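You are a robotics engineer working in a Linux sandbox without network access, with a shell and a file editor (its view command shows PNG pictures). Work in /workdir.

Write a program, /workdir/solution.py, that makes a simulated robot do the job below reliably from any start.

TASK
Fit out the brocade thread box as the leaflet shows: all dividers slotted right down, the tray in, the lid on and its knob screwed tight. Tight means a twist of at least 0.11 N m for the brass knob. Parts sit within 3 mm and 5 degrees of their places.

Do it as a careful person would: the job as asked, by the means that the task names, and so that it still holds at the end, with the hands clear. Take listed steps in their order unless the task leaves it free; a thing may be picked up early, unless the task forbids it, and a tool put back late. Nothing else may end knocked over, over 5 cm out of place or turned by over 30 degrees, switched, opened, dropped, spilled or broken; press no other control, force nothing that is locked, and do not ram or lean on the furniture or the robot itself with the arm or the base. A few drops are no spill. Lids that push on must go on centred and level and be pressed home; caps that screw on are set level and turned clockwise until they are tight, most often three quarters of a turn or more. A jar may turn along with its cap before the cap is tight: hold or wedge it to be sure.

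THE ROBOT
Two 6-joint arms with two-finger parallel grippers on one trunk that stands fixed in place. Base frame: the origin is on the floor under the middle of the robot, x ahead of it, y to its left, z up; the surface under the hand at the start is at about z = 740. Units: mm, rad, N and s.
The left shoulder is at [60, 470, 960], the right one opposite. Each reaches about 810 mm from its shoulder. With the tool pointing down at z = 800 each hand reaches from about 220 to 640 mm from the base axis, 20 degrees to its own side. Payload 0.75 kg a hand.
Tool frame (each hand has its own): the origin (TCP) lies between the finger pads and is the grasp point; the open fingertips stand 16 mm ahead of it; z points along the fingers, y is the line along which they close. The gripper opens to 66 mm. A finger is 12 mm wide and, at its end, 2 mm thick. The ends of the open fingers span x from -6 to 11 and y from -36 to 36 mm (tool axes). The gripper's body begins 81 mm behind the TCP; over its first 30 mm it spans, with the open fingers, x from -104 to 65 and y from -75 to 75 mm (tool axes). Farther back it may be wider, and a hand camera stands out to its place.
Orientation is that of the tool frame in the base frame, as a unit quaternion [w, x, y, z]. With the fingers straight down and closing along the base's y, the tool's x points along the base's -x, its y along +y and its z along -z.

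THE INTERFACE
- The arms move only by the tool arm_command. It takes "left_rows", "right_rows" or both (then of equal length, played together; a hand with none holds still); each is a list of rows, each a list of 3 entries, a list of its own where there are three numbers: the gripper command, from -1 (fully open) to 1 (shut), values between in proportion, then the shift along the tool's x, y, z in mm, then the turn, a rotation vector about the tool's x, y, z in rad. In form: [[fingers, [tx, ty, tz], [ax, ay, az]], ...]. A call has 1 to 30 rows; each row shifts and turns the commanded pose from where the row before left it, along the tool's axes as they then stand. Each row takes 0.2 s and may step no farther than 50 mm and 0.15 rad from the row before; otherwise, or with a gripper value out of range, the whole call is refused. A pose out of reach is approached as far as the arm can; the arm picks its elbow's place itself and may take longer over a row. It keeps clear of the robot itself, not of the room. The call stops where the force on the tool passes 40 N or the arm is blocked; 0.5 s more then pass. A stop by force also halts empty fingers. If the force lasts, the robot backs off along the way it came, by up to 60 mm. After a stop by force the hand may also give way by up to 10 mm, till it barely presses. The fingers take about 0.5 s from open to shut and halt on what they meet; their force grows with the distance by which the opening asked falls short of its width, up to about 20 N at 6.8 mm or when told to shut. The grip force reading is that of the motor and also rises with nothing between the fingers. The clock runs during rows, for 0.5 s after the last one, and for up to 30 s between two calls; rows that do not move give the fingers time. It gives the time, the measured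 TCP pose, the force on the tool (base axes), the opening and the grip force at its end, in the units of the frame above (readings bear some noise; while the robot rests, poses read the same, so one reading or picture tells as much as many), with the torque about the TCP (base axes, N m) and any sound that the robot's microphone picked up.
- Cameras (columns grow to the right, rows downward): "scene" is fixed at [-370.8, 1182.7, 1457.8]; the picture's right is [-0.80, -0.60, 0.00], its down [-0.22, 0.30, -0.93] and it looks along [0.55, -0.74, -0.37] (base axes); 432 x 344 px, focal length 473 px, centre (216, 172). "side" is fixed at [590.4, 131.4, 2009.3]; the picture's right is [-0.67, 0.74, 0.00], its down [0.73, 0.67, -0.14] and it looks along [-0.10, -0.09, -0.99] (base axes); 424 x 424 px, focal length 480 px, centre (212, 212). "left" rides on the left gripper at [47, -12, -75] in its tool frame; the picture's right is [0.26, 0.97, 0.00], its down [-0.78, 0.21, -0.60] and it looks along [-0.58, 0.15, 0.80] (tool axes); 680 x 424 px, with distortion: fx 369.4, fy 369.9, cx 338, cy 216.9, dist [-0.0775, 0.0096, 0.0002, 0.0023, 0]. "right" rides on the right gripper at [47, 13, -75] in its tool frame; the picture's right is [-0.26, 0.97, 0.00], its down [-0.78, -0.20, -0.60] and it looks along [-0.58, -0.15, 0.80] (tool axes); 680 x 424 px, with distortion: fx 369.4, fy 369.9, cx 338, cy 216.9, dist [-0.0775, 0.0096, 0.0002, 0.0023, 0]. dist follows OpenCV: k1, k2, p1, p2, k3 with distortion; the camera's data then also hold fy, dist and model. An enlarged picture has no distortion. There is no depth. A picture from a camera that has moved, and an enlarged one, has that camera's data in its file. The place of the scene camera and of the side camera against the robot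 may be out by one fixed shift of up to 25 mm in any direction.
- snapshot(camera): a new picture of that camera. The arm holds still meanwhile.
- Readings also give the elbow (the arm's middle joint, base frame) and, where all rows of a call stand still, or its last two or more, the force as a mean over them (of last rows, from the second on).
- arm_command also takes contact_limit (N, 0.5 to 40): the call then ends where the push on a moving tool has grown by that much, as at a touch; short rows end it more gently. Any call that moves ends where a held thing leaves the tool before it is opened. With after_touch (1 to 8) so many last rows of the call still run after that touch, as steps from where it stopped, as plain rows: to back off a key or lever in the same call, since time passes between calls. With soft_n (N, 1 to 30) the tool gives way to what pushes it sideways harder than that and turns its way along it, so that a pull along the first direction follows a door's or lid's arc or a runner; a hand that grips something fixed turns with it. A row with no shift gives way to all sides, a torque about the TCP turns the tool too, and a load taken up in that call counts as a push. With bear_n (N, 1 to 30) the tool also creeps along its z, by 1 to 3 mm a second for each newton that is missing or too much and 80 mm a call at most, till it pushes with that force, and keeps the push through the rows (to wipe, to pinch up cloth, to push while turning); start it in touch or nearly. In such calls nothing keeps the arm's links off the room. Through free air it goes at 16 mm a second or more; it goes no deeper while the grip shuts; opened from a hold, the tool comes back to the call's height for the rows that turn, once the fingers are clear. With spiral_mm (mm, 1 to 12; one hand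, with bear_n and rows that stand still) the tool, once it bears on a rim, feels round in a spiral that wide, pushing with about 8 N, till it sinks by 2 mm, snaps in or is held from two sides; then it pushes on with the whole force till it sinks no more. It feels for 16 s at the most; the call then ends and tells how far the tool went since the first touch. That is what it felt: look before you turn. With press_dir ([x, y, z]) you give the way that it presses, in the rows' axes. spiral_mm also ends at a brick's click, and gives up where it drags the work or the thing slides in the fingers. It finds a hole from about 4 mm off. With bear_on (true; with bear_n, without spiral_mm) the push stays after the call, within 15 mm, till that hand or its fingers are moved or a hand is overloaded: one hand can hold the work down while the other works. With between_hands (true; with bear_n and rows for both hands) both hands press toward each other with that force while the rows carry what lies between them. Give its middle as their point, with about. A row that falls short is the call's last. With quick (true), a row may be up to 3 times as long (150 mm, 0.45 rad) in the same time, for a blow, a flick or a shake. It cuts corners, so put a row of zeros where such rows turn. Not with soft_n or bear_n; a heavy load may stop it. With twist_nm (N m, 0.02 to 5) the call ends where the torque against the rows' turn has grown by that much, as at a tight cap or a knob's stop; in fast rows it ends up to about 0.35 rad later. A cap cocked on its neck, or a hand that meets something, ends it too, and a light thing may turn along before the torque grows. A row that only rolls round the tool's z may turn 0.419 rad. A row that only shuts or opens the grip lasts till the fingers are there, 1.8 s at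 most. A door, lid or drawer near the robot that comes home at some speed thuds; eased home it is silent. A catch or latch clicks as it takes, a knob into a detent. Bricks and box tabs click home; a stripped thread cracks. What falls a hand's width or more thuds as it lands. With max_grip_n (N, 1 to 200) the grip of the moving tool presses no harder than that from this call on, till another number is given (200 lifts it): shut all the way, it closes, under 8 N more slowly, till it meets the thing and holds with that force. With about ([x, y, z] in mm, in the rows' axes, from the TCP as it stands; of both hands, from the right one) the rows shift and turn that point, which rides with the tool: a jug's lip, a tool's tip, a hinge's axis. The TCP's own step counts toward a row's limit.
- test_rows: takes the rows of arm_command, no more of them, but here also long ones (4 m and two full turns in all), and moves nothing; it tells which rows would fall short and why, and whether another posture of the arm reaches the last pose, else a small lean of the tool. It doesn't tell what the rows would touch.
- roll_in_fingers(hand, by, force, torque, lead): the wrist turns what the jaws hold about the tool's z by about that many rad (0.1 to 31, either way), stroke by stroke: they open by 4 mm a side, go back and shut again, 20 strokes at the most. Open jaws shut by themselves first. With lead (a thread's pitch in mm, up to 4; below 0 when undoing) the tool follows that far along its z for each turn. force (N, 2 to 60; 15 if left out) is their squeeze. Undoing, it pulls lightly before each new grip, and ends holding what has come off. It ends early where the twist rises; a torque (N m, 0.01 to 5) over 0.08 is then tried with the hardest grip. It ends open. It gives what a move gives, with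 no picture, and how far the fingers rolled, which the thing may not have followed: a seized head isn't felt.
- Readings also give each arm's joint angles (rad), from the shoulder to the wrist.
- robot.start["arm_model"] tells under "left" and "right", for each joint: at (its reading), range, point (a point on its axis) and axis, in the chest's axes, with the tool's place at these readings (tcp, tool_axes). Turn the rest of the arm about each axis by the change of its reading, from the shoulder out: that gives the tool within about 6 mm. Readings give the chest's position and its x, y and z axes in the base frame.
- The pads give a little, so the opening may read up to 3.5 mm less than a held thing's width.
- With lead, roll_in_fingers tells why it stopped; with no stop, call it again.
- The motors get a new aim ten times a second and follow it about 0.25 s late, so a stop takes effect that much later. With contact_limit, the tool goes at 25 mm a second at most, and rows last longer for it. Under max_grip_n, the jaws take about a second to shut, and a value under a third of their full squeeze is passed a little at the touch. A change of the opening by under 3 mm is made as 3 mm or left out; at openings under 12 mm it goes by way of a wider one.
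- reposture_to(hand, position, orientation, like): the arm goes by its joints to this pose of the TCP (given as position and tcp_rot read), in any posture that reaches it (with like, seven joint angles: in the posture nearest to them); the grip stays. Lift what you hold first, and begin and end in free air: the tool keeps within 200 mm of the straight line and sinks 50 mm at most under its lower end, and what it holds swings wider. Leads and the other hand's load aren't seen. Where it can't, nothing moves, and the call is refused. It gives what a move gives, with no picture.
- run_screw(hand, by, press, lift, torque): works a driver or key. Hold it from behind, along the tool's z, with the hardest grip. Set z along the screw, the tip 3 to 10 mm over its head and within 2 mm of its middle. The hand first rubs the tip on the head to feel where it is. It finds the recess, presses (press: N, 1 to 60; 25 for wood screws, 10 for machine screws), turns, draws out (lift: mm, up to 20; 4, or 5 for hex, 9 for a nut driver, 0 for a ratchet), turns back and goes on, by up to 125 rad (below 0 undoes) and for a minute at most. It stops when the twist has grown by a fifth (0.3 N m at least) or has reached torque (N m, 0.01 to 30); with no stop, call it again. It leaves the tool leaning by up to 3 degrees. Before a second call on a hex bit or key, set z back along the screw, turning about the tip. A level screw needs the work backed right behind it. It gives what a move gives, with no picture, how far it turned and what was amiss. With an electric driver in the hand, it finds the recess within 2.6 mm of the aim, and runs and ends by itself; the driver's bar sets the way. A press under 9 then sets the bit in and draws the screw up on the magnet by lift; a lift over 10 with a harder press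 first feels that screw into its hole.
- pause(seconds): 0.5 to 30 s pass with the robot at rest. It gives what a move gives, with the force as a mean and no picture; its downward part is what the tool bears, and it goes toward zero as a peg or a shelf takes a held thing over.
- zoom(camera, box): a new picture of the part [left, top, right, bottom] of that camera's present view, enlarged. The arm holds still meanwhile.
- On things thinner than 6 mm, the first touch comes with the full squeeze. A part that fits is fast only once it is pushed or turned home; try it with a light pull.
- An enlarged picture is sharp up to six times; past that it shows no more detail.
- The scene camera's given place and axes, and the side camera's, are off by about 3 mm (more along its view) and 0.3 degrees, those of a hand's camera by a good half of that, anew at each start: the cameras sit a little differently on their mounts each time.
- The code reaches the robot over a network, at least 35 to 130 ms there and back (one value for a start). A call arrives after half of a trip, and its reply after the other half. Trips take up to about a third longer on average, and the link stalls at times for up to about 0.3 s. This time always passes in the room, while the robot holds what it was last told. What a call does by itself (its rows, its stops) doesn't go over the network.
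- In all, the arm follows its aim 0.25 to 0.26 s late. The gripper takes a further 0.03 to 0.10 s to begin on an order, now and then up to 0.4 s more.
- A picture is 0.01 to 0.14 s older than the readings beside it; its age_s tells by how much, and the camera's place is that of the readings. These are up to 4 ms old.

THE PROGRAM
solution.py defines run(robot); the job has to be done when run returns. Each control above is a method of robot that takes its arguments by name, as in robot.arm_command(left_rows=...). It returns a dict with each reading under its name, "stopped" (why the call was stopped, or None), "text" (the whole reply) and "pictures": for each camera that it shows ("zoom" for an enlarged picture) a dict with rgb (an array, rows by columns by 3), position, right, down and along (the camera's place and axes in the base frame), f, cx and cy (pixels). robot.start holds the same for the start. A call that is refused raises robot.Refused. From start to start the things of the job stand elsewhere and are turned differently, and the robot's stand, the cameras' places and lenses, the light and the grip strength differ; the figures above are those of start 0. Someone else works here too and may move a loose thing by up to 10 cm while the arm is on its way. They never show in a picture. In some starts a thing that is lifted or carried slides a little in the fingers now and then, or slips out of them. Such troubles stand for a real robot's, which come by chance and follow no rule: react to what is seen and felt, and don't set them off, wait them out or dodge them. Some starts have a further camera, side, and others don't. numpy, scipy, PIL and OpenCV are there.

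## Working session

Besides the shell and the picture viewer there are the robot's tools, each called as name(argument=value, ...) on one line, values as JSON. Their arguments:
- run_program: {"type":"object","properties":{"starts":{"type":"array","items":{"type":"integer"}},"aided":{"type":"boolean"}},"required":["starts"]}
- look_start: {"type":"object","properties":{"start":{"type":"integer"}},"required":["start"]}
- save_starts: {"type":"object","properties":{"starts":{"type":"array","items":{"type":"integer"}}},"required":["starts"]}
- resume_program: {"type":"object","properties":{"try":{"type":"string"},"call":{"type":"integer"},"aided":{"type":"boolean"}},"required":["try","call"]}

Start 0 reads:
t: 0.0
left_position: [306.5, 736.5, 1051.8]
left_tcp_rot: [-0.009, -0.001, 1.0, -0.011]
left_force: [0.0, 0.5, -0.4]
left_ft_torque: [0.0, 0.0, 0.0]
left_opening: 66.0
left_grip_force: 0.0
left_joint angles: [-0.824, 0.031, 0.0, 1.56, 0.0, 1.58, -0.824]
left_elbow: [107.1, 521.0, 1257.9]
right_position: [330.2, -123.5, 1052.5]
right_tcp_rot: [-0.005, -0.002, 1.0, -0.006]
right_force: [1.0, 0.1, -0.3]
right_ft_torque: [0.02, -0.03, -0.01]
right_opening: 66.0
right_grip_force: 0.1
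right_joint angles: [0.909, 0.291, 0.0, 1.204, 0.0, 1.662, 0.904]
right_elbow: [148.2, -357.2, 1229.9]
chest position: [0.0, -0.3, 960.0]
chest axes: [[1.0, 0.0, 0.0], [0.0, 1.0, 0.0], [0.0, 0.0, 1.0]]
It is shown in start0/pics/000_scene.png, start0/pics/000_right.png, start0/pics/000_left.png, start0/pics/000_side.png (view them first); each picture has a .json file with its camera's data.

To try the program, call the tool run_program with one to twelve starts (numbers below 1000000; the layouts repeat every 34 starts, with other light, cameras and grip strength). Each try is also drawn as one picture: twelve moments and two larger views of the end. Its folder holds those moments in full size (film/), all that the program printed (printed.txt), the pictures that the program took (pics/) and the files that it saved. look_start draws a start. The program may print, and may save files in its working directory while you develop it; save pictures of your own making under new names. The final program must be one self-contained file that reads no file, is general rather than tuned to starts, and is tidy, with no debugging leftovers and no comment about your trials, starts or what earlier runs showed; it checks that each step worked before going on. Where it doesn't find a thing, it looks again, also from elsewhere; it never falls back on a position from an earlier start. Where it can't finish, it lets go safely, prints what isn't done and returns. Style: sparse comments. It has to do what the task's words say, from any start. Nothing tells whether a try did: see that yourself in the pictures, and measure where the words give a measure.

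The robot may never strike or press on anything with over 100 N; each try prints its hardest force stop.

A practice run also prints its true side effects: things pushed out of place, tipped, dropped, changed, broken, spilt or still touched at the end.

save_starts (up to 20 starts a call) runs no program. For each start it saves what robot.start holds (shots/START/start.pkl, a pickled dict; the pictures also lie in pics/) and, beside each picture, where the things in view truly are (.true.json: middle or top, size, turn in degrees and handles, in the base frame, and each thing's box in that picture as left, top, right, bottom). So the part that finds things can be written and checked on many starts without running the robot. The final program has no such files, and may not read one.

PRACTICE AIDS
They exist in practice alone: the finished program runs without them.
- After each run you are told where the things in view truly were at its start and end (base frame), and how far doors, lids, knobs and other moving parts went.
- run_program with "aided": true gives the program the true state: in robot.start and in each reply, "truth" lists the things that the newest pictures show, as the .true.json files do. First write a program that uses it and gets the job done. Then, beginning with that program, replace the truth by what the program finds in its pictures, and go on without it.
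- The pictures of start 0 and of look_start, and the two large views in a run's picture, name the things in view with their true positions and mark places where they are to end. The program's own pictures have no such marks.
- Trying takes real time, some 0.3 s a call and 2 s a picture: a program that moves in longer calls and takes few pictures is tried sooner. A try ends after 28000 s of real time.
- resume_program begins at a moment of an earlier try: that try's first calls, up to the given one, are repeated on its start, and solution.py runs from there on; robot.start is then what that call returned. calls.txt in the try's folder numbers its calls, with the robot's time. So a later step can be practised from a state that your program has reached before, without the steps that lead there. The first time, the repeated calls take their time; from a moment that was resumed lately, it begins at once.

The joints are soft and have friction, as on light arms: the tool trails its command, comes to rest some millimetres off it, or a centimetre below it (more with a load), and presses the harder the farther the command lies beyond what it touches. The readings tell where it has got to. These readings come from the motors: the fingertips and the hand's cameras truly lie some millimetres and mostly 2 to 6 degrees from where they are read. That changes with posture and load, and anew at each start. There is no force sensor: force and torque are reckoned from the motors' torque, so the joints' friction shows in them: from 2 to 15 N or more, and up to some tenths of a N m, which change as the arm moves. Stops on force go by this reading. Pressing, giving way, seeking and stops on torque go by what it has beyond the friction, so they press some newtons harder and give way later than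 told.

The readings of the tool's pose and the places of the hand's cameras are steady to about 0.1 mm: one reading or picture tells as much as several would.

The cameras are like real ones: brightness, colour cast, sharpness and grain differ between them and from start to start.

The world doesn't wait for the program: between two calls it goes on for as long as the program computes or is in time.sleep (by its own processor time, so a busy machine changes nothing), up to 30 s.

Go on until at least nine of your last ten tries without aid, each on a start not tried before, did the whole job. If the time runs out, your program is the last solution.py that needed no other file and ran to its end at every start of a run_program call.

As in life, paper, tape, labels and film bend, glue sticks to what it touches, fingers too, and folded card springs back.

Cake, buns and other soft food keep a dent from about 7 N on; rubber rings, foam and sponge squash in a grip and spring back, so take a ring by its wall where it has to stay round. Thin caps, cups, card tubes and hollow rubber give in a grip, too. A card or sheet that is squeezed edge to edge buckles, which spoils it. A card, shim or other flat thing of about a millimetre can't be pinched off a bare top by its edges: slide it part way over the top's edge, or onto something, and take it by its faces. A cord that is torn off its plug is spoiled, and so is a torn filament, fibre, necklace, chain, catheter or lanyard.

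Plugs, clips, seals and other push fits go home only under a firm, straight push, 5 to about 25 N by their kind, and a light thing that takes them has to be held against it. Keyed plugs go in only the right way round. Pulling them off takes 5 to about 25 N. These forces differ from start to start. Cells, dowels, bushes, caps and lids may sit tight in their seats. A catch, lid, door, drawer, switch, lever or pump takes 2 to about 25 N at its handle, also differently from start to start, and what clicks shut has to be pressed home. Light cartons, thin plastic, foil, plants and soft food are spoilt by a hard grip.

```bash
cd /workdir; ls -laR . | head -50; cat start0/pics/*.json
```

```text
.:
total 16
drwxr-xr-x  4 agent agent 4096 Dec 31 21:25 .
drwxr-xr-x 22 root  root  4096 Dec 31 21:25 ..
drwxr-xr-x  2 agent agent 4096 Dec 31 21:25 pics
drwxr-xr-x  3 agent agent 4096 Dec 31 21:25 start0

./pics:
total 8
drwxr-xr-x 2 agent agent 4096 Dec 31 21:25 .
drwxr-xr-x 4 agent agent 4096 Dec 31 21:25 ..

./start0:
total 12
drwxr-xr-x 3 agent agent 4096 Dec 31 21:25 .
drwxr-xr-x 4 agent agent 4096 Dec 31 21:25 ..
drwxr-xr-x 2 agent agent 4096 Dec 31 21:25 pics

./start0/pics:
total 1324
drwxr-xr-x 2 agent agent   4096 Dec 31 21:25 .
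drwxr-xr-x 3 agent agent   4096 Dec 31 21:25 ..
-rw-r--r-- 1 agent agent    272 Jan  1  1970 000_left.json
-rw-r--r-- 1 agent agent 404472 Jan  1  1970 000_left.png
-rw-r--r-- 1 agent agent    277 Jan  1  1970 000_right.json
-rw-r--r-- 1 agent agent 344686 Jan  1  1970 000_right.png
-rw-r--r-- 1 agent agent    198 Jan  1  1970 000_scene.json
-rw-r--r-- 1 agent agent 254751 Jan  1  1970 000_scene.png
-rw-r--r-- 1 agent agent    196 Jan  1  1970 000_side.json
-rw-r--r-- 1 agent agent 317560 Jan  1  1970 000_side.png
{"position": [260.3, 725.7, 1129.0], "right": [-0.2586, 0.9658, -0.0155], "down": [0.787, 0.2199, 0.5764], "along": [0.5601, 0.137, -0.817], "f": 369.4, "cx": 338.0, "cy": 216.9, "fy": 369.9, "dist": [-0.0775, 0.0096, 0.0002, 0.0023, 0], "model": "radial", "age_s": 0.095}{"position": [283.5, -109.8, 1128.4], "right": [0.2515, 0.9678, -0.0139], "down": [0.7823, -0.1947, 0.5917], "along": [0.5699, -0.1598, -0.8061], "f": 369.4, "cx": 338.0, "cy": 216.9, "fy": 369.9, "dist": [-0.0775, 0.0096, 0.0002, 0.0023, 0], "model": "radial", "age_s": 0.078}{"position": [-370.8, 1182.7, 1457.8], "right": [-0.8026, -0.5966, 0.0], "down": [-0.2231, 0.3001, -0.9274], "along": [0.5533, -0.7443, -0.374], "f": 472.6, "cx": 216.0, "cy": 172.0, "age_s": 0.086}{"position": [590.4, 131.4, 2009.3], "right": [-0.6722, 0.7403, 0.0], "down": [0.7332, 0.6658, -0.1383], "along": [-0.1024, -0.0929, -0.9904], "f": 479.9, "cx": 212.0, "cy": 212.0, "age_s": 0.087}
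```

View /workdir/start0/pics/000_scene.png

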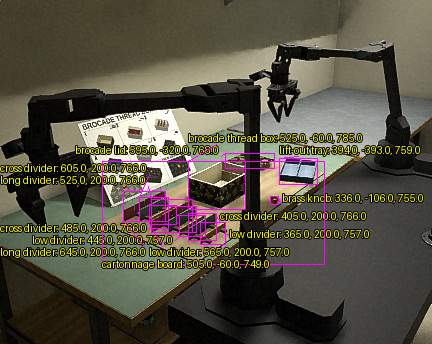

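View /workdir/start0/pics/000_right.png

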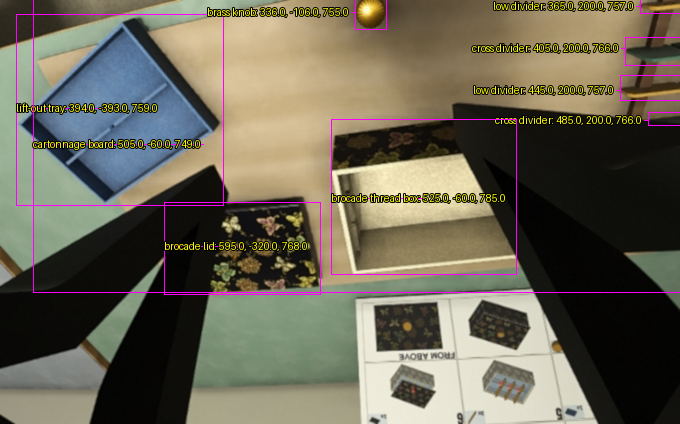

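View /workdir/start0/pics/000_left.png

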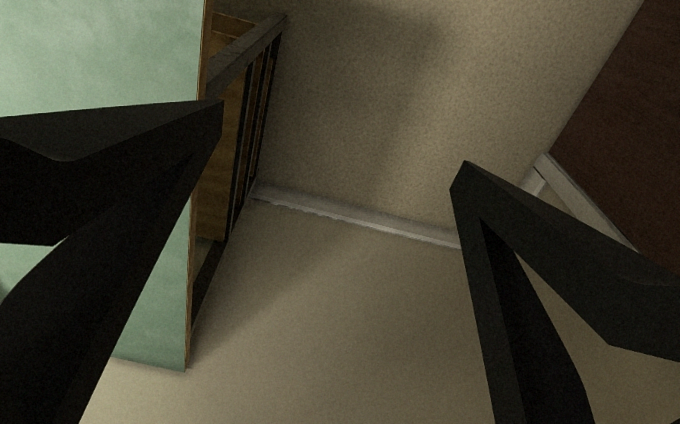

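View /workdir/start0/pics/000_side.png

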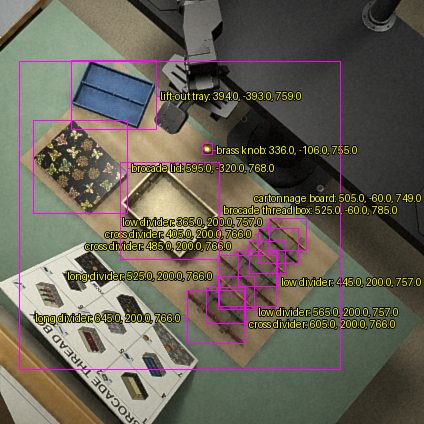

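save_starts(starts=[0,1,2,3,4,5,6,7,8,9,10,11,12,13,14,15,16,17,18,19])

```text
shots/0: start.pkl, pics/000_scene.true.json, pics/000_right.true.json, pics/000_left.true.json, pics/000_side.true.json
shots/1: start.pkl, pics/000_scene.true.json, pics/000_right.true.json, pics/000_left.true.json, pics/000_side.true.json
shots/2: start.pkl, pics/000_scene.true.json, pics/000_right.true.json, pics/000_left.true.json, pics/000_side.true.json
shots/3: start.pkl, pics/000_scene.true.json, pics/000_right.true.json, pics/000_left.true.json, pics/000_side.true.json
shots/4: start.pkl, pics/000_scene.true.json, pics/000_right.true.json, pics/000_left.true.json, pics/000_side.true.json
shots/5: start.pkl, pics/000_scene.true.json, pics/000_right.true.json, pics/000_left.true.json, pics/000_side.true.json
shots/6: start.pkl, pics/000_scene.true.json, pics/000_right.true.json, pics/000_left.true.json, pics/000_side.true.json
shots/7: start.pkl, pics/000_scene.true.json, pics/000_right.true.json, pics/000_left.true.json, pics/000_side.true.json
shots/8: start.pkl, pics/000_scene.true.json, pics/000_right.true.json, pics/000_left.true.json, pics/000_side.true.json
shots/9: start.pkl, pics/000_scene.true.json, pics/000_right.true.json, pics/000_left.true.json, pics/000_side.true.json
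shots/10: start.pkl, pics/000_scene.true.json, pics/000_right.true.json, pics/000_left.true.json, pics/000_side.true.json
shots/11: start.pkl, pics/000_scene.true.json, pics/000_right.true.json, pics/000_left.true.json, pics/000_side.true.json
shots/12: start.pkl, pics/000_scene.true.json, pics/000_right.true.json, pics/000_left.true.json, pics/000_side.true.json
shots/13: start.pkl, pics/000_scene.true.json, pics/000_right.true.json, pics/000_left.true.json, pics/000_side.true.json
shots/14: start.pkl, pics/000_scene.true.json, pics/000_right.true.json, pics/000_left.true.json, pics/000_side.true.json
shots/15: start.pkl, pics/000_scene.true.json, pics/000_right.true.json, pics/000_left.true.json, pics/000_side.true.json
shots/16: start.pkl, pics/000_scene.true.json, pics/000_right.true.json, pics/000_left.true.json, pics/000_side.true.json
shots/17: start.pkl, pics/000_scene.true.json, pics/000_right.true.json, pics/000_left.true.json, pics/000_side.true.json
shots/18: start.pkl, pics/000_scene.true.json, pics/000_right.true.json, pics/000_left.true.json, pics/000_side.true.json
shots/19: start.pkl, pics/000_scene.true.json, pics/000_right.true.json, pics/000_left.true.json, pics/000_side.true.json
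```

save_starts(starts=[20,21,22,23,24,25,26,27,28,29,30,31,32,33])

```text
shots/20: start.pkl, pics/000_scene.true.json, pics/000_right.true.json, pics/000_left.true.json, pics/000_side.true.json
shots/21: start.pkl, pics/000_scene.true.json, pics/000_right.true.json, pics/000_left.true.json, pics/000_side.true.json
shots/22: start.pkl, pics/000_scene.true.json, pics/000_right.true.json, pics/000_left.true.json, pics/000_side.true.json
shots/23: start.pkl, pics/000_scene.true.json, pics/000_right.true.json, pics/000_left.true.json, pics/000_side.true.json
shots/24: start.pkl, pics/000_scene.true.json, pics/000_right.true.json, pics/000_left.true.json, pics/000_side.true.json
shots/25: start.pkl, pics/000_scene.true.json, pics/000_right.true.json, pics/000_left.true.json, pics/000_side.true.json
shots/26: start.pkl, pics/000_scene.true.json, pics/000_right.true.json, pics/000_left.true.json, pics/000_side.true.json
shots/27: start.pkl, pics/000_scene.true.json, pics/000_right.true.json, pics/000_left.true.json, pics/000_side.true.json
shots/28: start.pkl, pics/000_scene.true.json, pics/000_right.true.json, pics/000_left.true.json, pics/000_side.true.json
shots/29: start.pkl, pics/000_scene.true.json, pics/000_right.true.json, pics/000_left.true.json, pics/000_side.true.json
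shots/30: start.pkl, pics/000_scene.true.json, pics/000_right.true.json, pics/000_left.true.json, pics/000_side.true.json
shots/31: start.pkl, pics/000_scene.true.json, pics/000_right.true.json, pics/000_left.true.json, pics/000_side.true.json
shots/32: start.pkl, pics/000_scene.true.json, pics/000_right.true.json, pics/000_left.true.json, pics/000_side.true.json
shots/33: start.pkl, pics/000_scene.true.json, pics/000_right.true.json, pics/000_left.true.json, pics/000_side.true.json
```

```bash
cd /workdir; ls shots/0 shots/0/pics; cat shots/0/pics/000_side.true.json; echo; python3 -c "
import pickle
s=pickle.load(open('shots/0/start.pkl','rb'))
for k,v in s.items():
    if k=='pictures':
        for c,p in v.items(): print(c,{a:(b if a!='rgb' else b.shape) for a,b in p.items()})
    else: print(k,':',v)
"; nproc; free -g; python3 -V; pip list 2>/dev/null
```

```text
shots/0:
pics
start.pkl

shots/0/pics:
000_left.json
000_left.png
000_left.true.json
000_right.json
000_right.png
000_right.true.json
000_scene.json
000_scene.png
000_scene.true.json
000_side.json
000_side.png
000_side.true.json
{"time_s": 0.0, "things": [{"name": "low divider", "centre": [365.0, 200.0, 757.0], "size": [121.0, 3.0, 22.0], "yaw": -90.0, "tilt": 0, "foot_top_z": [746.0, 768.0], "box": [269, 218, 306, 250]}, {"name": "cross divider", "centre": [405.0, 200.0, 766.0], "size": [129.0, 3.0, 40.0], "yaw": -90.0, "tilt": 0, "foot_top_z": [746.0, 786.0], "box": [258, 228, 298, 263]}, {"name": "low divider", "centre": [445.0, 200.0, 757.0], "size": [121.0, 3.0, 22.0], "yaw": -90.0, "tilt": 0, "foot_top_z": [746.0, 768.0], "box": [249, 241, 285, 273]}, {"name": "cross divider", "centre": [485.0, 200.0, 766.0], "size": [129.0, 3.0, 40.0], "yaw": -90.0, "tilt": 0, "foot_top_z": [746.0, 786.0], "box": [238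, 251, 277, 286]}, {"name": "long divider", "centre": [525.0, 200.0, 766.0], "size": [189.0, 3.0, 40.0], "yaw": -90.0, "tilt": 0, "foot_top_z": [746.0, 786.0], "box": [219, 255, 276, 306]}, {"name": "low divider", "centre": [565.0, 200.0, 757.0], "size": [121.0, 3.0, 22.0], "yaw": -90.0, "tilt": 0, "foot_top_z": [746.0, 768.0], "box": [218, 276, 254, 309]}, {"name": "cross divider", "centre": [605.0, 200.0, 766.0], "size": [129.0, 3.0, 40.0], "yaw": -90.0, "tilt": 0, "foot_top_z": [746.0, 786.0], "box": [206, 287, 245, 323]}, {"name": "long divider", "centre": [645.0, 200.0, 766.0], "size": [189.0, 3.0, 40.0], "yaw": -90.0, "tilt": 0, "foot_top_z": [746.0, 786.0], "box": [187, 290, 244, 343]}, {"name": "lift-out tray", "centre": [394.0, -393.0, 759.0], "size": [188.0, 128.0, 26.0], "yaw": -68.0, "tilt": 0, "foot_top_z": [746.0, 772.0], "box": [71, 60, 156, 129]}, {"name": "brocade lid", "centre": [595.0, -320.0, 768.0], "size": [206.0, 146.0, 20.0], "yaw": -92.0, "tilt": 0, "foot_top_z": [758.0, 778.0], "box": [33, 120, 127, 213]}, {"name": "brass knob", "centre": [336.0, -106.0, 755.0], "size": [26.0, 26.0, 18.0], "yaw": -170.0, "tilt": 0, "foot_top_z": [746.0, 764.0], "box": [202, 143, 212, 154]}, {"name": "brocade thread box", "centre": [525.0, -60.0, 785.0], "size": [200.0, 140.0, 78.0], "yaw": -90.0, "tilt": 0, "foot_top_z": [746.0, 824.0], "box": [120, 162, 219, 259]}, {"name": "cartonnage board", "centre": [505.0, -60.0, 749.0], "size": [800.0, 380.0, 18.0], "yaw": -90.0, "tilt": 0, "foot_top_z": [740.0, 758.0], "box": [19, 61, 340, 369]}]}
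stopped : None
text : t: 0.0
left_position: [306.5, 736.5, 1051.8]
left_tcp_rot: [-0.009, -0.001, 1.0, -0.011]
left_force: [0.0, 0.5, -0.4]
left_ft_torque: [0.0, 0.0, 0.0]
left_opening: 66.0
left_grip_force: 0.0
left_joint angles: [-0.824, 0.031, 0.0, 1.56, 0.0, 1.58, -0.824]
left_elbow: [107.1, 521.0, 1257.9]
right_position: [330.2, -123.5, 1052.5]
right_tcp_rot: [-0.005, -0.002, 1.0, -0.006]
right_force: [1.0, 0.1, -0.3]
right_ft_torque: [0.02, -0.03, -0.01]
right_opening: 66.0
right_grip_force: 0.1
right_joint angles: [0.909, 0.291, 0.0, 1.204, 0.0, 1.662, 0.904]
right_elbow: [148.2, -357.2, 1229.9]
chest position: [0.0, -0.3, 960.0]
chest axes: [[1.0, 0.0, 0.0], [0.0, 1.0, 0.0], [0.0, 0.0, 1.0]]
t : 0.0
left_position : [306.5, 736.5, 1051.8]
left_tcp_rot : [-0.009, -0.001, 1.0, -0.011]
left_force : [0.0, 0.5, -0.4]
left_ft_torque : [0.0, 0.0, 0.0]
left_opening : 66.0
left_grip_force : 0.0
left_joint angles : [-0.824, 0.031, 0.0, 1.56, 0.0, 1.58, -0.824]
left_elbow : [107.1, 521.0, 1257.9]
right_position : [330.2, -123.5, 1052.5]
right_tcp_rot : [-0.005, -0.002, 1.0, -0.006]
right_force : [1.0, 0.1, -0.3]
right_ft_torque : [0.02, -0.03, -0.01]
right_opening : 66.0
right_grip_force : 0.1
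right_joint angles : [0.909, 0.291, 0.0, 1.204, 0.0, 1.662, 0.904]
right_elbow : [148.2, -357.2, 1229.9]
chest position : [0.0, -0.3, 960.0]
chest axes : [[1.0, 0.0, 0.0], [0.0, 1.0, 0.0], [0.0, 0.0, 1.0]]
scene {'position': array([-370.8, 1182.7, 1457.8]), 'right': array([-0.8026, -0.5966,  0.    ]), 'down': array([-0.2231,  0.3001, -0.9274]), 'along': array([ 0.5533, -0.7443, -0.374 ]), 'f': 472.6, 'cx': 216.0, 'cy': 172.0, 'age_s': 0.086, 'rgb': (344, 432, 3)}
right {'position': array([ 283.5, -109.8, 1128.4]), 'right': array([ 0.2515,  0.9678, -0.0139]), 'down': array([ 0.7823, -0.1947,  0.5917]), 'along': array([ 0.5699, -0.1598, -0.8061]), 'f': 369.4, 'cx': 338.0, 'cy': 216.9, 'fy': 369.9, 'dist': array([-0.0775,  0.0096,  0.0002,  0.0023,  0.    ]), 'model': 'radial', 'age_s': 0.078, 'rgb': (424, 680, 3)}
left {'position': array([ 260.3,  725.7, 1129. ]), 'right': array([-0.2586,  0.9658, -0.0155]), 'down': array([0.787 , 0.2199, 0.5764]), 'along': array([ 0.5601,  0.137 , -0.817 ]), 'f': 369.4, 'cx': 338.0, 'cy': 216.9, 'fy': 369.9, 'dist': array([-0.0775,  0.0096,  0.0002,  0.0023,  0.    ]), 'model': 'radial', 'age_s': 0.095, 'rgb': (424, 680, 3)}
side {'position': array([ 590.4,  131.4, 2009.3]), 'right': array([-0.6722,  0.7403,  0.    ]), 'down': array([ 0.7332,  0.6658, -0.1383]), 'along': array([-0.1024, -0.0929, -0.9904]), 'f': 479.9, 'cx': 212.0, 'cy': 212.0, 'age_s': 0.087, 'rgb': (424, 424, 3)}
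arm_model : {'left': {'at': [-0.82449, 0.03159, 0.0, 1.56032, -0.00035, 1.57952, -0.82345], 'range': [[-3.05433, 3.05433], [-1.81514, 1.22173], [0.0, 0.0], [0.03491, 3.10669], [-3.05433, 3.05433], [-1.8326, 2.19911], [-3.05433, 3.05433]], 'point': [[60.0, 470.0, -48.0], [60.0, 470.0, 0.0], [60.0, 470.0, 0.0], [106.9, 520.7, 298.0], [242.6, 667.5, 293.7], [310.5, 740.9, 291.6], [308.3, 738.6, 186.9]], 'axis': [[0.0, 0.0, -1.0], [-0.7342, 0.6789, 0.0], [0.0, 0.0, 0.0], [-0.7342, 0.6789, 0.0], [-0.6787, -0.7341, 0.0213], [-0.7342, 0.6789, 0.0003], [0.0207, 0.0218, 0.9995]], 'slides': [False, False, False, False, False, False, False], 'tcp': [306.4, 736.5, 91.9], 'tool_axes': [[-0.9998, -0.0017, 0.0199], [-0.0021, 0.9998, -0.0218], [-0.0199, -0.0218, -0.9996]]}, 'right': {'at': [0.90844, 0.29217, 0.0, 1.20463, 0.00035, 1.6612, 0.90338], 'range': [[-3.05433, 3.05433], [-1.81514, 1.22173], [0.0, 0.0], [0.03491, 3.10669], [-3.05433, 3.05433], [-1.8326, 2.19911], [-3.05433, 3.05433]], 'point': [[60.0, -470.0, -48.1], [60.0, -470.0, 0.0], [60.0, -470.0, 0.0], [148.2, -356.9, 270.1], [270.9, -199.6, 284.9], [332.2, -121.0, 292.3], [331.1, -122.3, 187.6]], 'axis': [[0.0, 0.0, 1.0], [-0.7886, 0.615, 0.0], [0.0, 0.0, 0.0], [-0.7886, 0.615, 0.0], [0.6133, 0.7864, 0.0739], [-0.7886, 0.6149, 0.0004], [-0.0104, -0.0127, -0.9999]], 'slides': [False, False, False, False, False, False, False], 'tcp': [330.2, -123.5, 92.6], 'tool_axes': [[-0.9999, -0.0042, 0.0096], [-0.0043, 0.9999, -0.0126], [-0.0096, -0.0126, -0.9999]]}}
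2
               total        used        free      shared  buff/cache   available
Mem:               3           0           3           0           0           3
Swap:              0           0           0
Python 3.13.15
```

```bash
cd /workdir; python3 -c "
import pickle,json,glob,os
for i in range(34):
    s=pickle.load(open(f'shots/{i}/start.pkl','rb'))
    th={}
    L=[]
    for f in sorted(glob.glob(f'shots/{i}/pics/*.true.json')):
        for t in json.load(open(f))['things']:
            th[(t['name'],tuple(t['centre']))]=t
    print('---',i,list(s['pictures']),s['left_position'],s['right_position'],s['chest position'],s['chest axes'][0], s['arm_model']['left']['point'][1], s['arm_model']['right']['point'][1])
    print('  scene',s['pictures']['scene']['position'],s['pictures']['scene']['rgb'].shape, s['pictures']['right']['rgb'].shape,s['pictures']['right']['f'])
    for k,t in sorted(th.items(),key=lambda kv:(('divider' not in kv[0][0]),kv[0][1][0] if 'divider' in kv[0][0] else 0,kv[0][0])):
        print('    ',t['name'],t['centre'],t['size'],t['yaw'],t['tilt'],{a:b for a,b in t.items() if a not in ('name','centre','size','yaw','tilt','foot_top_z','box')} or '')
" > /tmp/all.txt; head -150 /tmp/all.txt
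```

```text
--- 0 ['scene', 'right', 'left', 'side'] [306.5, 736.5, 1051.8] [330.2, -123.5, 1052.5] [0.0, -0.3, 960.0] [1.0, 0.0, 0.0] [60.0, 470.0, 0.0] [60.0, -470.0, 0.0]
  scene [-370.8 1182.7 1457.8] (344, 432, 3) (424, 680, 3) 369.4
     low divider [365.0, 200.0, 757.0] [121.0, 3.0, 22.0] -90.0 0 
     cross divider [405.0, 200.0, 766.0] [129.0, 3.0, 40.0] -90.0 0 
     low divider [445.0, 200.0, 757.0] [121.0, 3.0, 22.0] -90.0 0 
     cross divider [485.0, 200.0, 766.0] [129.0, 3.0, 40.0] -90.0 0 
     long divider [525.0, 200.0, 766.0] [189.0, 3.0, 40.0] -90.0 0 
     low divider [565.0, 200.0, 757.0] [121.0, 3.0, 22.0] -90.0 0 
     cross divider [605.0, 200.0, 766.0] [129.0, 3.0, 40.0] -90.0 0 
     long divider [645.0, 200.0, 766.0] [189.0, 3.0, 40.0] -90.0 0 
     brass knob [336.0, -106.0, 755.0] [26.0, 26.0, 18.0] -170.0 0 
     brocade lid [595.0, -320.0, 768.0] [206.0, 146.0, 20.0] -92.0 0 
     brocade thread box [525.0, -60.0, 785.0] [200.0, 140.0, 78.0] -90.0 0 
     cartonnage board [505.0, -60.0, 749.0] [800.0, 380.0, 18.0] -90.0 0 
     lift-out tray [394.0, -393.0, 759.0] [188.0, 128.0, 26.0] -68.0 0 
--- 1 ['scene', 'right', 'left', 'side'] [413.2, 336.5, 1077.5] [343.1, -79.1, 1027.6] [0.0, -0.2, 960.0] [1.0, 0.0, 0.0] [60.0, 470.0, 0.0] [60.0, -470.0, 0.0]
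  scene [  -1.6  727.4 1158.5] (344, 432, 3) (424, 680, 3) 369.4
     low divider [415.0, 300.0, 757.0] [121.0, 3.0, 22.0] -90.0 0 
     cross divider [455.0, 300.0, 766.0] [129.0, 3.0, 40.0] -90.0 0 
     low divider [495.0, 300.0, 757.0] [121.0, 3.0, 22.0] -90.0 0 
     cross divider [535.0, 300.0, 766.0] [129.0, 3.0, 40.0] -90.0 0 
     long divider [575.0, 300.0, 766.0] [189.0, 3.0, 40.0] -90.0 0 
     low divider [615.0, 300.0, 757.0] [121.0, 3.0, 22.0] -90.0 0 
     cross divider [655.0, 300.0, 766.0] [129.0, 3.0, 40.0] -90.0 0 
     long divider [695.0, 300.0, 766.0] [189.0, 3.0, 40.0] -90.0 0 
     brass knob [414.0, -85.0, 755.0] [26.0, 26.0, 18.0] 132.0 0 
     brocade lid [645.0, -220.0, 768.0] [206.0, 146.0, 20.0] -92.0 0 
     brocade thread box [575.0, 40.0, 785.0] [200.0, 140.0, 78.0] -90.0 0 
     cartonnage board [555.0, 40.0, 749.0] [800.0, 380.0, 18.0] -90.0 0 
     lift-out tray [465.0, -220.0, 759.0] [188.0, 128.0, 26.0] -87.0 0 
--- 2 ['scene', 'right', 'left', 'side'] [396.0, 366.3, 1069.5] [349.1, -51.8, 1025.8] [0.1, -0.2, 960.1] [1.0, -0.0004, 0.0] [60.0, 470.0, 0.0] [60.0, -470.0, 0.0]
  scene [ 193.7 1212.2 1246.8] (344, 432, 3) (424, 680, 3) 369.4
     low divider [465.0, 350.0, 757.0] [121.0, 3.0, 22.0] -90.0 0 
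     cross divider [505.0, 350.0, 766.0] [129.0, 3.0, 40.0] -90.0 0 
     low divider [545.0, 350.0, 757.0] [121.0, 3.0, 22.0] -90.0 0 
     cross divider [585.0, 350.0, 766.0] [129.0, 3.0, 40.0] -90.0 0 
     long divider [625.0, 350.0, 766.0] [189.0, 3.0, 40.0] -90.0 0 
     low divider [665.0, 350.0, 757.0] [121.0, 3.0, 22.0] -90.0 0 
     cross divider [705.0, 350.0, 766.0] [129.0, 3.0, 40.0] -90.0 0 
     long divider [745.0, 350.0, 766.0] [189.0, 3.0, 40.0] -90.0 0 
     brass knob [416.0, -33.0, 755.0] [26.0, 26.0, 18.0] 21.0 0 
     brocade lid [695.0, -170.0, 768.0] [206.0, 146.0, 20.0] -92.0 0 
     brocade thread box [625.0, 90.0, 785.0] [200.0, 140.0, 78.0] -90.0 0 
     cartonnage board [605.0, 90.0, 749.0] [800.0, 380.0, 18.0] -90.0 0 
     lift-out tray [519.0, -245.0, 759.0] [188.0, 128.0, 26.0] -102.0 0 
--- 3 ['scene', 'right', 'left', 'side'] [267.6, 768.8, 1088.0] [350.6, -34.1, 998.3] [0.1, 0.0, 960.1] [1.0, 0.0, 0.0] [60.0, 470.0, 0.0] [60.0, -470.0, 0.0]
  scene [ 257.4 -773.8 1276. ] (344, 432, 3) (424, 680, 3) 369.4
     low divider [365.0, 250.0, 757.0] [121.0, 3.0, 22.0] -90.0 0 
     cross divider [405.0, 250.0, 766.0] [129.0, 3.0, 40.0] -90.0 0 
     low divider [445.0, 250.0, 757.0] [121.0, 3.0, 22.0] -90.0 0 
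     cross divider [485.0, 250.0, 766.0] [129.0, 3.0, 40.0] -90.0 0 
     long divider [525.0, 250.0, 766.0] [189.0, 3.0, 40.0] -90.0 0 
     low divider [565.0, 250.0, 757.0] [121.0, 3.0, 22.0] -90.0 0 
     cross divider [605.0, 250.0, 766.0] [129.0, 3.0, 40.0] -90.0 0 
     long divider [645.0, 250.0, 766.0] [189.0, 3.0, 40.0] -90.0 0 
     brass knob [341.0, -65.0, 755.0] [26.0, 26.0, 18.0] -89.0 0 
     brocade lid [595.0, -270.0, 768.0] [206.0, 146.0, 20.0] -92.0 0 
     brocade thread box [525.0, -10.0, 785.0] [200.0, 140.0, 78.0] -90.0 0 
     cartonnage board [505.0, -10.0, 749.0] [800.0, 380.0, 18.0] -90.0 0 
     lift-out tray [422.0, -227.0, 759.0] [188.0, 128.0, 26.0] 80.0 0 
--- 4 ['scene', 'right', 'left', 'side'] [371.9, 256.9, 1003.7] [348.8, -46.9, 977.6] [0.2, -0.0, 959.9] [1.0, -0.0004, 0.0] [60.0, 470.0, 0.0] [60.0, -470.0, 0.0]
  scene [ 296.2  807.6 1166.8] (344, 432, 3) (424, 680, 3) 369.4
     low divider [365.0, 250.0, 757.0] [121.0, 3.0, 22.0] -90.0 0 
     cross divider [405.0, 250.0, 766.0] [129.0, 3.0, 40.0] -90.0 0 
     low divider [445.0, 250.0, 757.0] [121.0, 3.0, 22.0] -90.0 0 
     cross divider [485.0, 250.0, 766.0] [129.0, 3.0, 40.0] -90.0 0 
     long divider [525.0, 250.0, 766.0] [189.0, 3.0, 40.0] -90.0 0 
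     low divider [565.0, 250.0, 757.0] [121.0, 3.0, 22.0] -90.0 0 
     cross divider [605.0, 250.0, 766.0] [129.0, 3.0, 40.0] -90.0 0 
     long divider [645.0, 250.0, 766.0] [189.0, 3.0, 40.0] -90.0 0 
     brass knob [335.0, -95.0, 755.0] [26.0, 26.0, 18.0] -24.0 0 
     brocade lid [595.0, -270.0, 768.0] [206.0, 146.0, 20.0] -92.0 0 
     brocade thread box [525.0, -10.0, 785.0] [200.0, 140.0, 78.0] -90.0 0 
     cartonnage board [505.0, -10.0, 749.0] [800.0, 380.0, 18.0] -90.0 0 
     lift-out tray [415.0, -270.0, 759.0] [188.0, 128.0, 26.0] -87.0 0 
--- 5 ['scene', 'right', 'left', 'side'] [336.8, 247.6, 1093.7] [286.0, -39.1, 1065.3] [0.0, 0.1, 960.0] [1.0, -0.0004, 0.0] [60.0, 470.0, 0.0] [60.0, -470.0, 0.0]
  scene [ 123.6  753.  1186.5] (344, 432, 3) (424, 680, 3) 369.4
     low divider [465.0, 300.0, 757.0] [121.0, 3.0, 22.0] -90.0 0 
     cross divider [505.0, 300.0, 766.0] [129.0, 3.0, 40.0] -90.0 0 
     low divider [545.0, 300.0, 757.0] [121.0, 3.0, 22.0] -90.0 0 
     cross divider [585.0, 300.0, 766.0] [129.0, 3.0, 40.0] -90.0 0 
     long divider [625.0, 300.0, 766.0] [189.0, 3.0, 40.0] -90.0 0 
     low divider [665.0, 300.0, 757.0] [121.0, 3.0, 22.0] -90.0 0 
     cross divider [705.0, 300.0, 766.0] [129.0, 3.0, 40.0] -90.0 0 
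     long divider [745.0, 300.0, 766.0] [189.0, 3.0, 40.0] -90.0 0 
     brass knob [466.0, -52.0, 755.0] [26.0, 26.0, 18.0] -17.0 0 
     brocade lid [695.0, -220.0, 768.0] [206.0, 146.0, 20.0] -92.0 0 
     lift-out tray [515.0, -220.0, 759.0] [188.0, 128.0, 26.0] -87.0 0 
--- 6 ['scene', 'right', 'left', 'side'] [410.1, 304.4, 1026.8] [287.1, -26.4, 1062.3] [-0.1, 0.2, 960.1] [1.0, -0.0004, 0.0] [60.0, 470.0, 0.0] [60.0, -470.0, 0.0]
  scene [ 316.5  859.6 1106.3] (344, 432, 3) (424, 680, 3) 369.4
     low divider [415.0, 300.0, 757.0] [121.0, 3.0, 22.0] -90.0 0 
     cross divider [455.0, 300.0, 766.0] [129.0, 3.0, 40.0] -90.0 0 
     low divider [495.0, 300.0, 757.0] [121.0, 3.0, 22.0] -90.0 0 
     cross divider [535.0, 300.0, 766.0] [129.0, 3.0, 40.0] -90.0 0 
     long divider [575.0, 300.0, 766.0] [189.0, 3.0, 40.0] -90.0 0 
     low divider [615.0, 300.0, 757.0] [121.0, 3.0, 22.0] -90.0 0 
     cross divider [655.0, 300.0, 766.0] [129.0, 3.0, 40.0] -90.0 0 
     long divider [695.0, 300.0, 766.0] [189.0, 3.0, 40.0] -90.0 0 
     brass knob [380.0, 1.0, 755.0] [26.0, 26.0, 18.0] 113.0 0 
     brocade lid [645.0, -220.0, 768.0] [206.0, 146.0, 20.0] -92.0 0 
     brocade thread box [575.0, 40.0, 785.0] [200.0, 140.0, 78.0] -90.0 0 
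     cartonnage board [555.0, 40.0, 749.0] [800.0, 380.0, 18.0] -90.0 0 
     lift-out tray [457.0, -317.0, 759.0] [188.0, 128.0, 26.0] 81.0 0 
--- 7 ['scene', 'right', 'left', 'side'] [367.4, 281.0, 1056.9] [283.6, -50.5, 1050.8] [0.1, -0.0, 960.2] [1.0, -0.0004, 0.0] [60.0, 470.0, 0.0] [60.0, -470.0, 0.0]
  scene [ 249.3 -876.8 1300. ] (344, 432, 3) (424, 680, 3) 369.4
     low divider [315.0, 250.0, 757.0] [121.0, 3.0, 22.0] -90.0 0 
     cross divider [355.0, 250.0, 766.0] [129.0, 3.0, 40.0] -90.0 0 
     low divider [395.0, 250.0, 757.0] [121.0, 3.0, 22.0] -90.0 0 
     cross divider [435.0, 250.0, 766.0] [129.0, 3.0, 40.0] -90.0 0 
     long divider [475.0, 250.0, 766.0] [189.0, 3.0, 40.0] -90.0 0 
     low divider [515.0, 250.0, 757.0] [121.0, 3.0, 22.0] -90.0 0 
     cross divider [555.0, 250.0, 766.0] [129.0, 3.0, 40.0] -90.0 0 
     long divider [595.0, 250.0, 766.0] [189.0, 3.0, 40.0] -90.0 0 
     brass knob [275.0, -155.0, 755.0] [26.0, 26.0, 18.0] -25.0 0 
     brocade lid [545.0, -270.0, 768.0] [206.0, 146.0, 20.0] -92.0 0 
     brocade thread box [475.0, -10.0, 785.0] [200.0, 140.0, 78.0] -90.0 0 
     cartonnage board [455.0, -10.0, 749.0] [800.0, 380.0, 18.0] -90.0 0 
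     lift-out tray [352.0, -357.0, 759.0] [188.0, 128.0, 26.0] 72.0 0 
--- 8 ['scene', 'right', 'left', 'side'] [303.4, 739.5, 1059.6] [280.6, -68.1, 1070.2] [0.1, 0.1, 959.9] [1.0, -0.0004, 0.0] [60.0, 470.0, 0.0] [60.0, -470.0, 0.0]
  scene [  186.4 -1130.4  1399.6] (344, 432, 3) (424, 680, 3) 369.4
     low divider [415.0, 200.0, 757.0] [121.0, 3.0, 22.0] -90.0 0 
     cross divider [455.0, 200.0, 766.0] [129.0, 3.0, 40.0] -90.0 0 
     low divider [495.0, 200.0, 757.0] [121.0, 3.0, 22.0] -90.0 0 
     cross divider [535.0, 200.0, 766.0] [129.0, 3.0, 40.0] -90.0 0 
     long divider [575.0, 200.0, 766.0] [189.0, 3.0, 40.0] -90.0 0 
     low divider [615.0, 200.0, 757.0] [121.0, 3.0, 22.0] -90.0 0 
     cross divider [655.0, 200.0, 766.0] [129.0, 3.0, 40.0] -90.0 0 
     long divider [695.0, 200.0, 766.0] [189.0, 3.0, 40.0] -90.0 0 
     brass knob [371.0, -111.0, 755.0] [26.0, 26.0, 18.0] 158.0 0 
     brocade lid [645.0, -320.0, 768.0] [206.0, 146.0, 20.0] -92.0 0 
     brocade thread box [575.0, -60.0, 785.0] [200.0, 140.0, 78.0] -90.0 0 
     cartonnage board [555.0, -60.0, 749.0] [800.0, 380.0, 18.0] -90.0 0 
     lift-out tray [465.0, -320.0, 759.0] [188.0, 128.0, 26.0] -87.0 0 
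--- 9 ['scene', 'right', 'left', 'side'] [328.1, 336.9, 1054.4] [352.4, -0.4, 976.7] [-0.1, 0.1, 959.9] [1.0, -0.0004, 0.0] [60.0, 470.0, 0.0] [60.0, -470.0, 0.0]
  scene [ 226.   850.9 1218.9] (344, 432, 3) (424, 680, 3) 369.4
     low divider [315.0, 300.0, 757.0] [121.0, 3.0, 22.0] -90.0 0 
     cross divider [355.0, 300.0, 766.0] [129.0, 3.0, 40.0] -90.0 0 
     low divider [395.0, 300.0, 757.0] [121.0, 3.0, 22.0] -90.0 0 
     cross divider [435.0, 300.0, 766.0] [129.0, 3.0, 40.0] -90.0 0 
     long divider [475.0, 300.0, 766.0] [189.0, 3.0, 40.0] -90.0 0 
     low divider [515.0, 300.0, 757.0] [121.0, 3.0, 22.0] -90.0 0 
     cross divider [555.0, 300.0, 766.0] [129.0, 3.0, 40.0] -90.0 0 
     long divider [595.0, 300.0, 766.0] [189.0, 3.0, 40.0] -90.0 0 
     brass knob [322.0, -47.0, 755.0] [26.0, 26.0, 18.0] -151.0 0 
     brocade lid [545.0, -220.0, 768.0] [206.0, 146.0, 20.0] -92.0 0 
     brocade thread box [475.0, 40.0, 785.0] [200.0, 140.0, 78.0] -90.0 0 
     cartonnage board [455.0, 40.0, 749.0] [800.0, 380.0, 18.0] -90.0 0 
     lift-out tray [352.0, -239.0, 759.0] [188.0, 128.0, 26.0] -106.0 0 
     thread box leaflet [774.0, 58.0, 873.0] [420.0, 193.0, 265.0] -92.0 0 
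--- 10 ['scene', 'right', 'left', 'side'] [293.1, 198.0, 1108.9] [285.2, -41.8, 1054.7] [0.1, 0.1, 960.0] [1.0, -0.0004, 0.0] [60.0, 470.0, 0.0] [60.0, -470.0, 0.0]
```

```bash
cd /workdir; python3 -c "
import pickle,json,glob,os
import numpy as np
for i in range(34):
    s=pickle.load(open(f'shots/{i}/start.pkl','rb'))
    th={}
    for f in sorted(glob.glob(f'shots/{i}/pics/*.true.json')):
        for t in json.load(open(f))['things']:
            th[(t['name'],tuple(t['centre']))]=t
    T=list(th.values())
    g=lambda n:[(t['centre'][:2],t['yaw']) for t in T if t['name']==n]
    d=sorted([t for t in T if 'divider' in t['name']],key=lambda t:t['centre'][0])
    print(i,'side' in s['pictures'],'L',np.round(s['left_position']),'R',np.round(s['right_position']),'box',g('brocade thread box'),'lid',g('brocade lid'),'tray',g('lift-out tray'),'knob',g('brass knob'),''.join(t['name'][:3][-1] for t in d),d[0]['centre'],d[0]['yaw'], g('thread box leaflet'), set(t['name'] for t in T)-{'brocade thread box','brocade lid','lift-out tray','brass knob','low divider','cross divider','long divider','cartonnage board','thread box leaflet'}, s['arm_model']['left']['point'][1], s['chest position'][2])
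"
python3 - <<'E'
import cv2,numpy as np
for cam,nm in (('scene','sc'),('side','si')):
  ims=[]
  for i in range(12):
    im=cv2.imread(f'/workdir/shots/{i}/pics/000_{cam}.png')
    if im is None: im=np.zeros((344,432,3),np.uint8)
    im=cv2.resize(im,(432,int(432*im.shape[0]/im.shape[1])))
    ims.append(im)
  h=max(i.shape[0] for i in ims); ims=[np.pad(i,((0,h-i.shape[0]),(0,0),(0,0))) for i in ims]
  cv2.imwrite(f'/tmp/{nm}.png',np.vstack([np.hstack(ims[r*4:r*4+4]) for r in range(3)]))
E
```

```text
0 True L [ 306.  736. 1052.] R [ 330. -124. 1052.] box [([525.0, -60.0], -90.0)] lid [([595.0, -320.0], -92.0)] tray [([394.0, -393.0], -68.0)] knob [([336.0, -106.0], -170.0)] wowonwon [365.0, 200.0, 757.0] -90.0 [] set() [60.0, 470.0, 0.0] 960.0
1 True L [ 413.  336. 1078.] R [ 343.  -79. 1028.] box [([575.0, 40.0], -90.0)] lid [([645.0, -220.0], -92.0)] tray [([465.0, -220.0], -87.0)] knob [([414.0, -85.0], 132.0)] wowonwon [415.0, 300.0, 757.0] -90.0 [] set() [60.0, 470.0, 0.0] 960.0
2 True L [ 396.  366. 1070.] R [ 349.  -52. 1026.] box [([625.0, 90.0], -90.0)] lid [([695.0, -170.0], -92.0)] tray [([519.0, -245.0], -102.0)] knob [([416.0, -33.0], 21.0)] wowonwon [465.0, 350.0, 757.0] -90.0 [] set() [60.0, 470.0, 0.0] 960.1
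3 True L [ 268.  769. 1088.] R [351. -34. 998.] box [([525.0, -10.0], -90.0)] lid [([595.0, -270.0], -92.0)] tray [([422.0, -227.0], 80.0)] knob [([341.0, -65.0], -89.0)] wowonwon [365.0, 250.0, 757.0] -90.0 [] set() [60.0, 470.0, 0.0] 960.1
4 True L [ 372.  257. 1004.] R [349. -47. 978.] box [([525.0, -10.0], -90.0)] lid [([595.0, -270.0], -92.0)] tray [([415.0, -270.0], -87.0)] knob [([335.0, -95.0], -24.0)] wowonwon [365.0, 250.0, 757.0] -90.0 [] set() [60.0, 470.0, 0.0] 959.9
5 True L [ 337.  248. 1094.] R [ 286.  -39. 1065.] box [] lid [([695.0, -220.0], -92.0)] tray [([515.0, -220.0], -87.0)] knob [([466.0, -52.0], -17.0)] wowonwon [465.0, 300.0, 757.0] -90.0 [] set() [60.0, 470.0, 0.0] 960.0
6 True L [ 410.  304. 1027.] R [ 287.  -26. 1062.] box [([575.0, 40.0], -90.0)] lid [([645.0, -220.0], -92.0)] tray [([457.0, -317.0], 81.0)] knob [([380.0, 1.0], 113.0)] wowonwon [415.0, 300.0, 757.0] -90.0 [] set() [60.0, 470.0, 0.0] 960.1
7 True L [ 367.  281. 1057.] R [ 284.  -50. 1051.] box [([475.0, -10.0], -90.0)] lid [([545.0, -270.0], -92.0)] tray [([352.0, -357.0], 72.0)] knob [([275.0, -155.0], -25.0)] wowonwon [315.0, 250.0, 757.0] -90.0 [] set() [60.0, 470.0, 0.0] 960.2
8 True L [ 303.  740. 1060.] R [ 281.  -68. 1070.] box [([575.0, -60.0], -90.0)] lid [([645.0, -320.0], -92.0)] tray [([465.0, -320.0], -87.0)] knob [([371.0, -111.0], 158.0)] wowonwon [415.0, 200.0, 757.0] -90.0 [] set() [60.0, 470.0, 0.0] 959.9
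9 True L [ 328.  337. 1054.] R [352.  -0. 977.] box [([475.0, 40.0], -90.0)] lid [([545.0, -220.0], -92.0)] tray [([352.0, -239.0], -106.0)] knob [([322.0, -47.0], -151.0)] wowonwon [315.0, 300.0, 757.0] -90.0 [([774.0, 58.0], -92.0)] set() [60.0, 470.0, 0.0] 959.9
10 True L [ 293.  198. 1109.] R [ 285.  -42. 1055.] box [([475.0, -10.0], -90.0)] lid [([545.0, -270.0], -92.0)] tray [([336.0, -271.0], -102.0)] knob [([314.0, -63.0], 37.0)] wowonwon [315.0, 250.0, 757.0] -90.0 [] set() [60.0, 470.0, 0.0] 960.0
11 True L [ 337.  248. 1090.] R [ 351.  -33. 1018.] box [([525.0, 40.0], -90.0)] lid [([595.0, -220.0], -92.0)] tray [([407.0, -208.0], 77.0)] knob [([334.0, -16.0], -25.0)] wowonwon [365.0, 300.0, 757.0] -90.0 [] set() [60.0, 470.0, 0.0] 959.9
12 True L [ 338.  246. 1071.] R [347. -55. 978.] box [([525.0, 40.0], -90.0)] lid [([595.0, -220.0], -92.0)] tray [([389.0, -263.0], 112.0)] knob [([349.0, -36.0], 112.0)] wowonwon [365.0, 300.0, 757.0] -90.0 [] set() [60.0, 470.0, 0.0] 960.0
13 True L [ 450.  385. 1025.] R [ 341.  -88. 1014.] box [([625.0, 40.0], -90.0)] lid [([695.0, -220.0], -92.0)] tray [([505.0, -284.0], -113.0)] knob [([425.0, 10.0], -135.0)] wowonwon [465.0, 300.0, 757.0] -90.0 [] set() [60.0, 470.0, 0.0] 959.9
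14 True L [ 427.  287. 1016.] R [347. -62. 978.] box [([625.0, 40.0], -90.0)] lid [([695.0, -220.0], -92.0)] tray [([492.0, -235.0], 88.0)] knob [([459.0, -69.0], -18.0)] wowonwon [465.0, 300.0, 757.0] -90.0 [] set() [60.0, 470.0, 0.0] 960.2
15 True L [ 267.  769. 1096.] R [350. -33. 977.] box [([625.0, 40.0], -90.0)] lid [([695.0, -220.0], -92.0)] tray [([495.0, -316.0], 90.0)] knob [([453.0, -65.0], 70.0)] wowonwon [465.0, 300.0, 757.0] -90.0 [] set() [60.0, 470.0, 0.0] 960.1
16 True L [ 344.  237. 1067.] R [ 334. -111. 1037.] box [([575.0, -10.0], -90.0)] lid [([645.0, -270.0], -92.0)] tray [([448.0, -307.0], 66.0)] knob [([402.0, -36.0], -104.0)] wowonwon [415.0, 250.0, 757.0] -90.0 [] set() [60.0, 470.0, 0.0] 960.1
17 True L [ 396.  312. 1007.] R [352.  -6. 977.] box [([575.0, 90.0], -90.0)] lid [([645.0, -170.0], -92.0)] tray [([451.0, -165.0], -176.0)] knob [([393.0, 8.0], 88.0)] wowonwon [415.0, 350.0, 757.0] -90.0 [] set() [60.0, 470.0, 0.0] 960.2
18 True L [ 381.  297. 1013.] R [ 289.  -10. 1054.] box [([525.0, 40.0], -90.0)] lid [([595.0, -220.0], -92.0)] tray [([401.0, -206.0], 76.0)] knob [([358.0, -42.0], -19.0)] wowonwon [365.0, 300.0, 757.0] -90.0 [] set() [60.0, 470.0, 0.0] 960.1
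19 True L [462. 339. 999.] R [ 347.  -60. 1019.] box [([525.0, 40.0], -90.0)] lid [([595.0, -220.0], -92.0)] tray [([402.0, -247.0], -10.0)] knob [([363.0, -25.0], -70.0)] wowonwon [365.0, 300.0, 757.0] -90.0 [] set() [60.0, 470.0, 0.0] 960.0
20 True L [ 358.  317. 1016.] R [352. -11. 977.] box [([575.0, 90.0], -90.0)] lid [([645.0, -170.0], -92.0)] tray [([465.0, -170.0], -87.0)] knob [([414.0, -1.0], -144.0)] wowonwon [415.0, 350.0, 757.0] -90.0 [] set() [60.0, 470.0, 0.0] 960.0
21 True L [ 305.  737. 1019.] R [ 381. -169.  979.] box [([575.0, -60.0], -90.0)] lid [([645.0, -320.0], -92.0)] tray [([465.0, -320.0], -87.0)] knob [([392.0, -135.0], 150.0)] wowonwon [415.0, 200.0, 757.0] -90.0 [] set() [60.0, 470.0, 0.0] 959.8
22 True L [ 374.  318. 1023.] R [ 349.  -46. 1008.] box [([575.0, 40.0], -90.0)] lid [([645.0, -220.0], -92.0)] tray [([446.0, -261.0], 99.0)] knob [([408.0, -35.0], -90.0)] wowonwon [415.0, 300.0, 757.0] -90.0 [] set() [60.0, 470.0, 0.0] 960.0
23 True L [ 325.  264. 1091.] R [337. -99. 978.] box [([475.0, -10.0], -90.0)] lid [([545.0, -270.0], -92.0)] tray [([333.0, -301.0], -87.0)] knob [([310.0, -74.0], 2.0)] wowonwon [315.0, 250.0, 757.0] -90.0 [] set() [60.0, 470.0, 0.0] 960.1
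24 True L [ 329.  259. 1102.] R [ 342.  -83. 1024.] box [([525.0, -10.0], -90.0)] lid [([595.0, -270.0], -92.0)] tray [([415.0, -270.0], -87.0)] knob [([355.0, -93.0], 47.0)] wowonwon [365.0, 250.0, 757.0] -90.0 [] set() [60.0, 470.0, 0.0] 960.0
25 True L [ 340.  242. 1086.] R [ 281.  -66. 1050.] box [] lid [([695.0, -220.0], -92.0)] tray [([515.0, -220.0], -87.0)] knob [([453.0, 25.0], -99.0)] wowonwon [465.0, 300.0, 757.0] -90.0 [] set() [60.0, 470.0, 0.0] 959.9
26 True L [ 386.  318. 1050.] R [ 345.  -70. 1018.] box [([575.0, 40.0], -90.0)] lid [([645.0, -220.0], -92.0)] tray [([465.0, -220.0], -87.0)] knob [([378.0, -80.0], 72.0)] wowonwon [415.0, 300.0, 757.0] -90.0 [] set() [60.0, 470.0, 0.0] 959.8
27 True L [ 402.  254. 1019.] R [ 283.  -56. 1042.] box [([475.0, -10.0], -90.0)] lid [([545.0, -270.0], -92.0)] tray [([365.0, -270.0], -87.0)] knob [([297.0, -133.0], 142.0)] wowonwon [315.0, 250.0, 757.0] -90.0 [] set() [60.0, 470.0, 0.0] 960.0
28 True L [ 358.  363. 1040.] R [287.  26. 977.] box [([475.0, 90.0], -90.0)] lid [([545.0, -170.0], -92.0)] tray [([365.0, -170.0], -87.0)] knob [([286.0, 6.0], -95.0)] wowonwon [315.0, 350.0, 757.0] -90.0 [] set() [60.0, 470.0, 0.0] 960.0
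29 True L [ 335.  709. 1080.] R [ 318. -153. 1065.] box [([525.0, -110.0], -90.0)] lid [([595.0, -370.0], -92.0)] tray [([415.0, -370.0], -87.0)] knob [([371.0, -228.0], -2.0)] wowonwon [365.0, 150.0, 757.0] -90.0 [] set() [60.0, 470.0, 0.0] 960.2
30 True L [ 350.  227. 1037.] R [ 337. -101. 1031.] box [([525.0, -10.0], -90.0)] lid [([595.0, -270.0], -92.0)] tray [([398.0, -361.0], 103.0)] knob [([334.0, -128.0], 92.0)] wowonwon [365.0, 250.0, 757.0] -90.0 [] set() [60.0, 470.0, 0.0] 960.1
31 True L [ 324.  263. 1075.] R [ 339.  -94. 1007.] box [([525.0, -10.0], -90.0)] lid [([595.0, -270.0], -92.0)] tray [([415.0, -270.0], -87.0)] knob [([362.0, -100.0], 83.0)] wowonwon [365.0, 250.0, 757.0] -90.0 [] set() [60.0, 470.0, 0.0] 960.0
32 True L [ 372.  329. 1071.] R [351. -29. 977.] box [([625.0, 40.0], -90.0)] lid [([695.0, -220.0], -92.0)] tray [([487.0, -277.0], 77.0)] knob [([452.0, -20.0], 140.0)] wowonwon [465.0, 300.0, 757.0] -90.0 [] set() [60.0, 470.0, 0.0] 960.1
33 True L [ 386.  259. 1026.] R [ 336. -106. 1028.] box [([475.0, -10.0], -90.0)] lid [([545.0, -270.0], -92.0)] tray [([349.0, -290.0], -69.0)] knob [([301.0, -143.0], 19.0)] wowonwon [315.0, 250.0, 757.0] -90.0 [] set() [60.0, 470.0, 0.0] 960.0
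```

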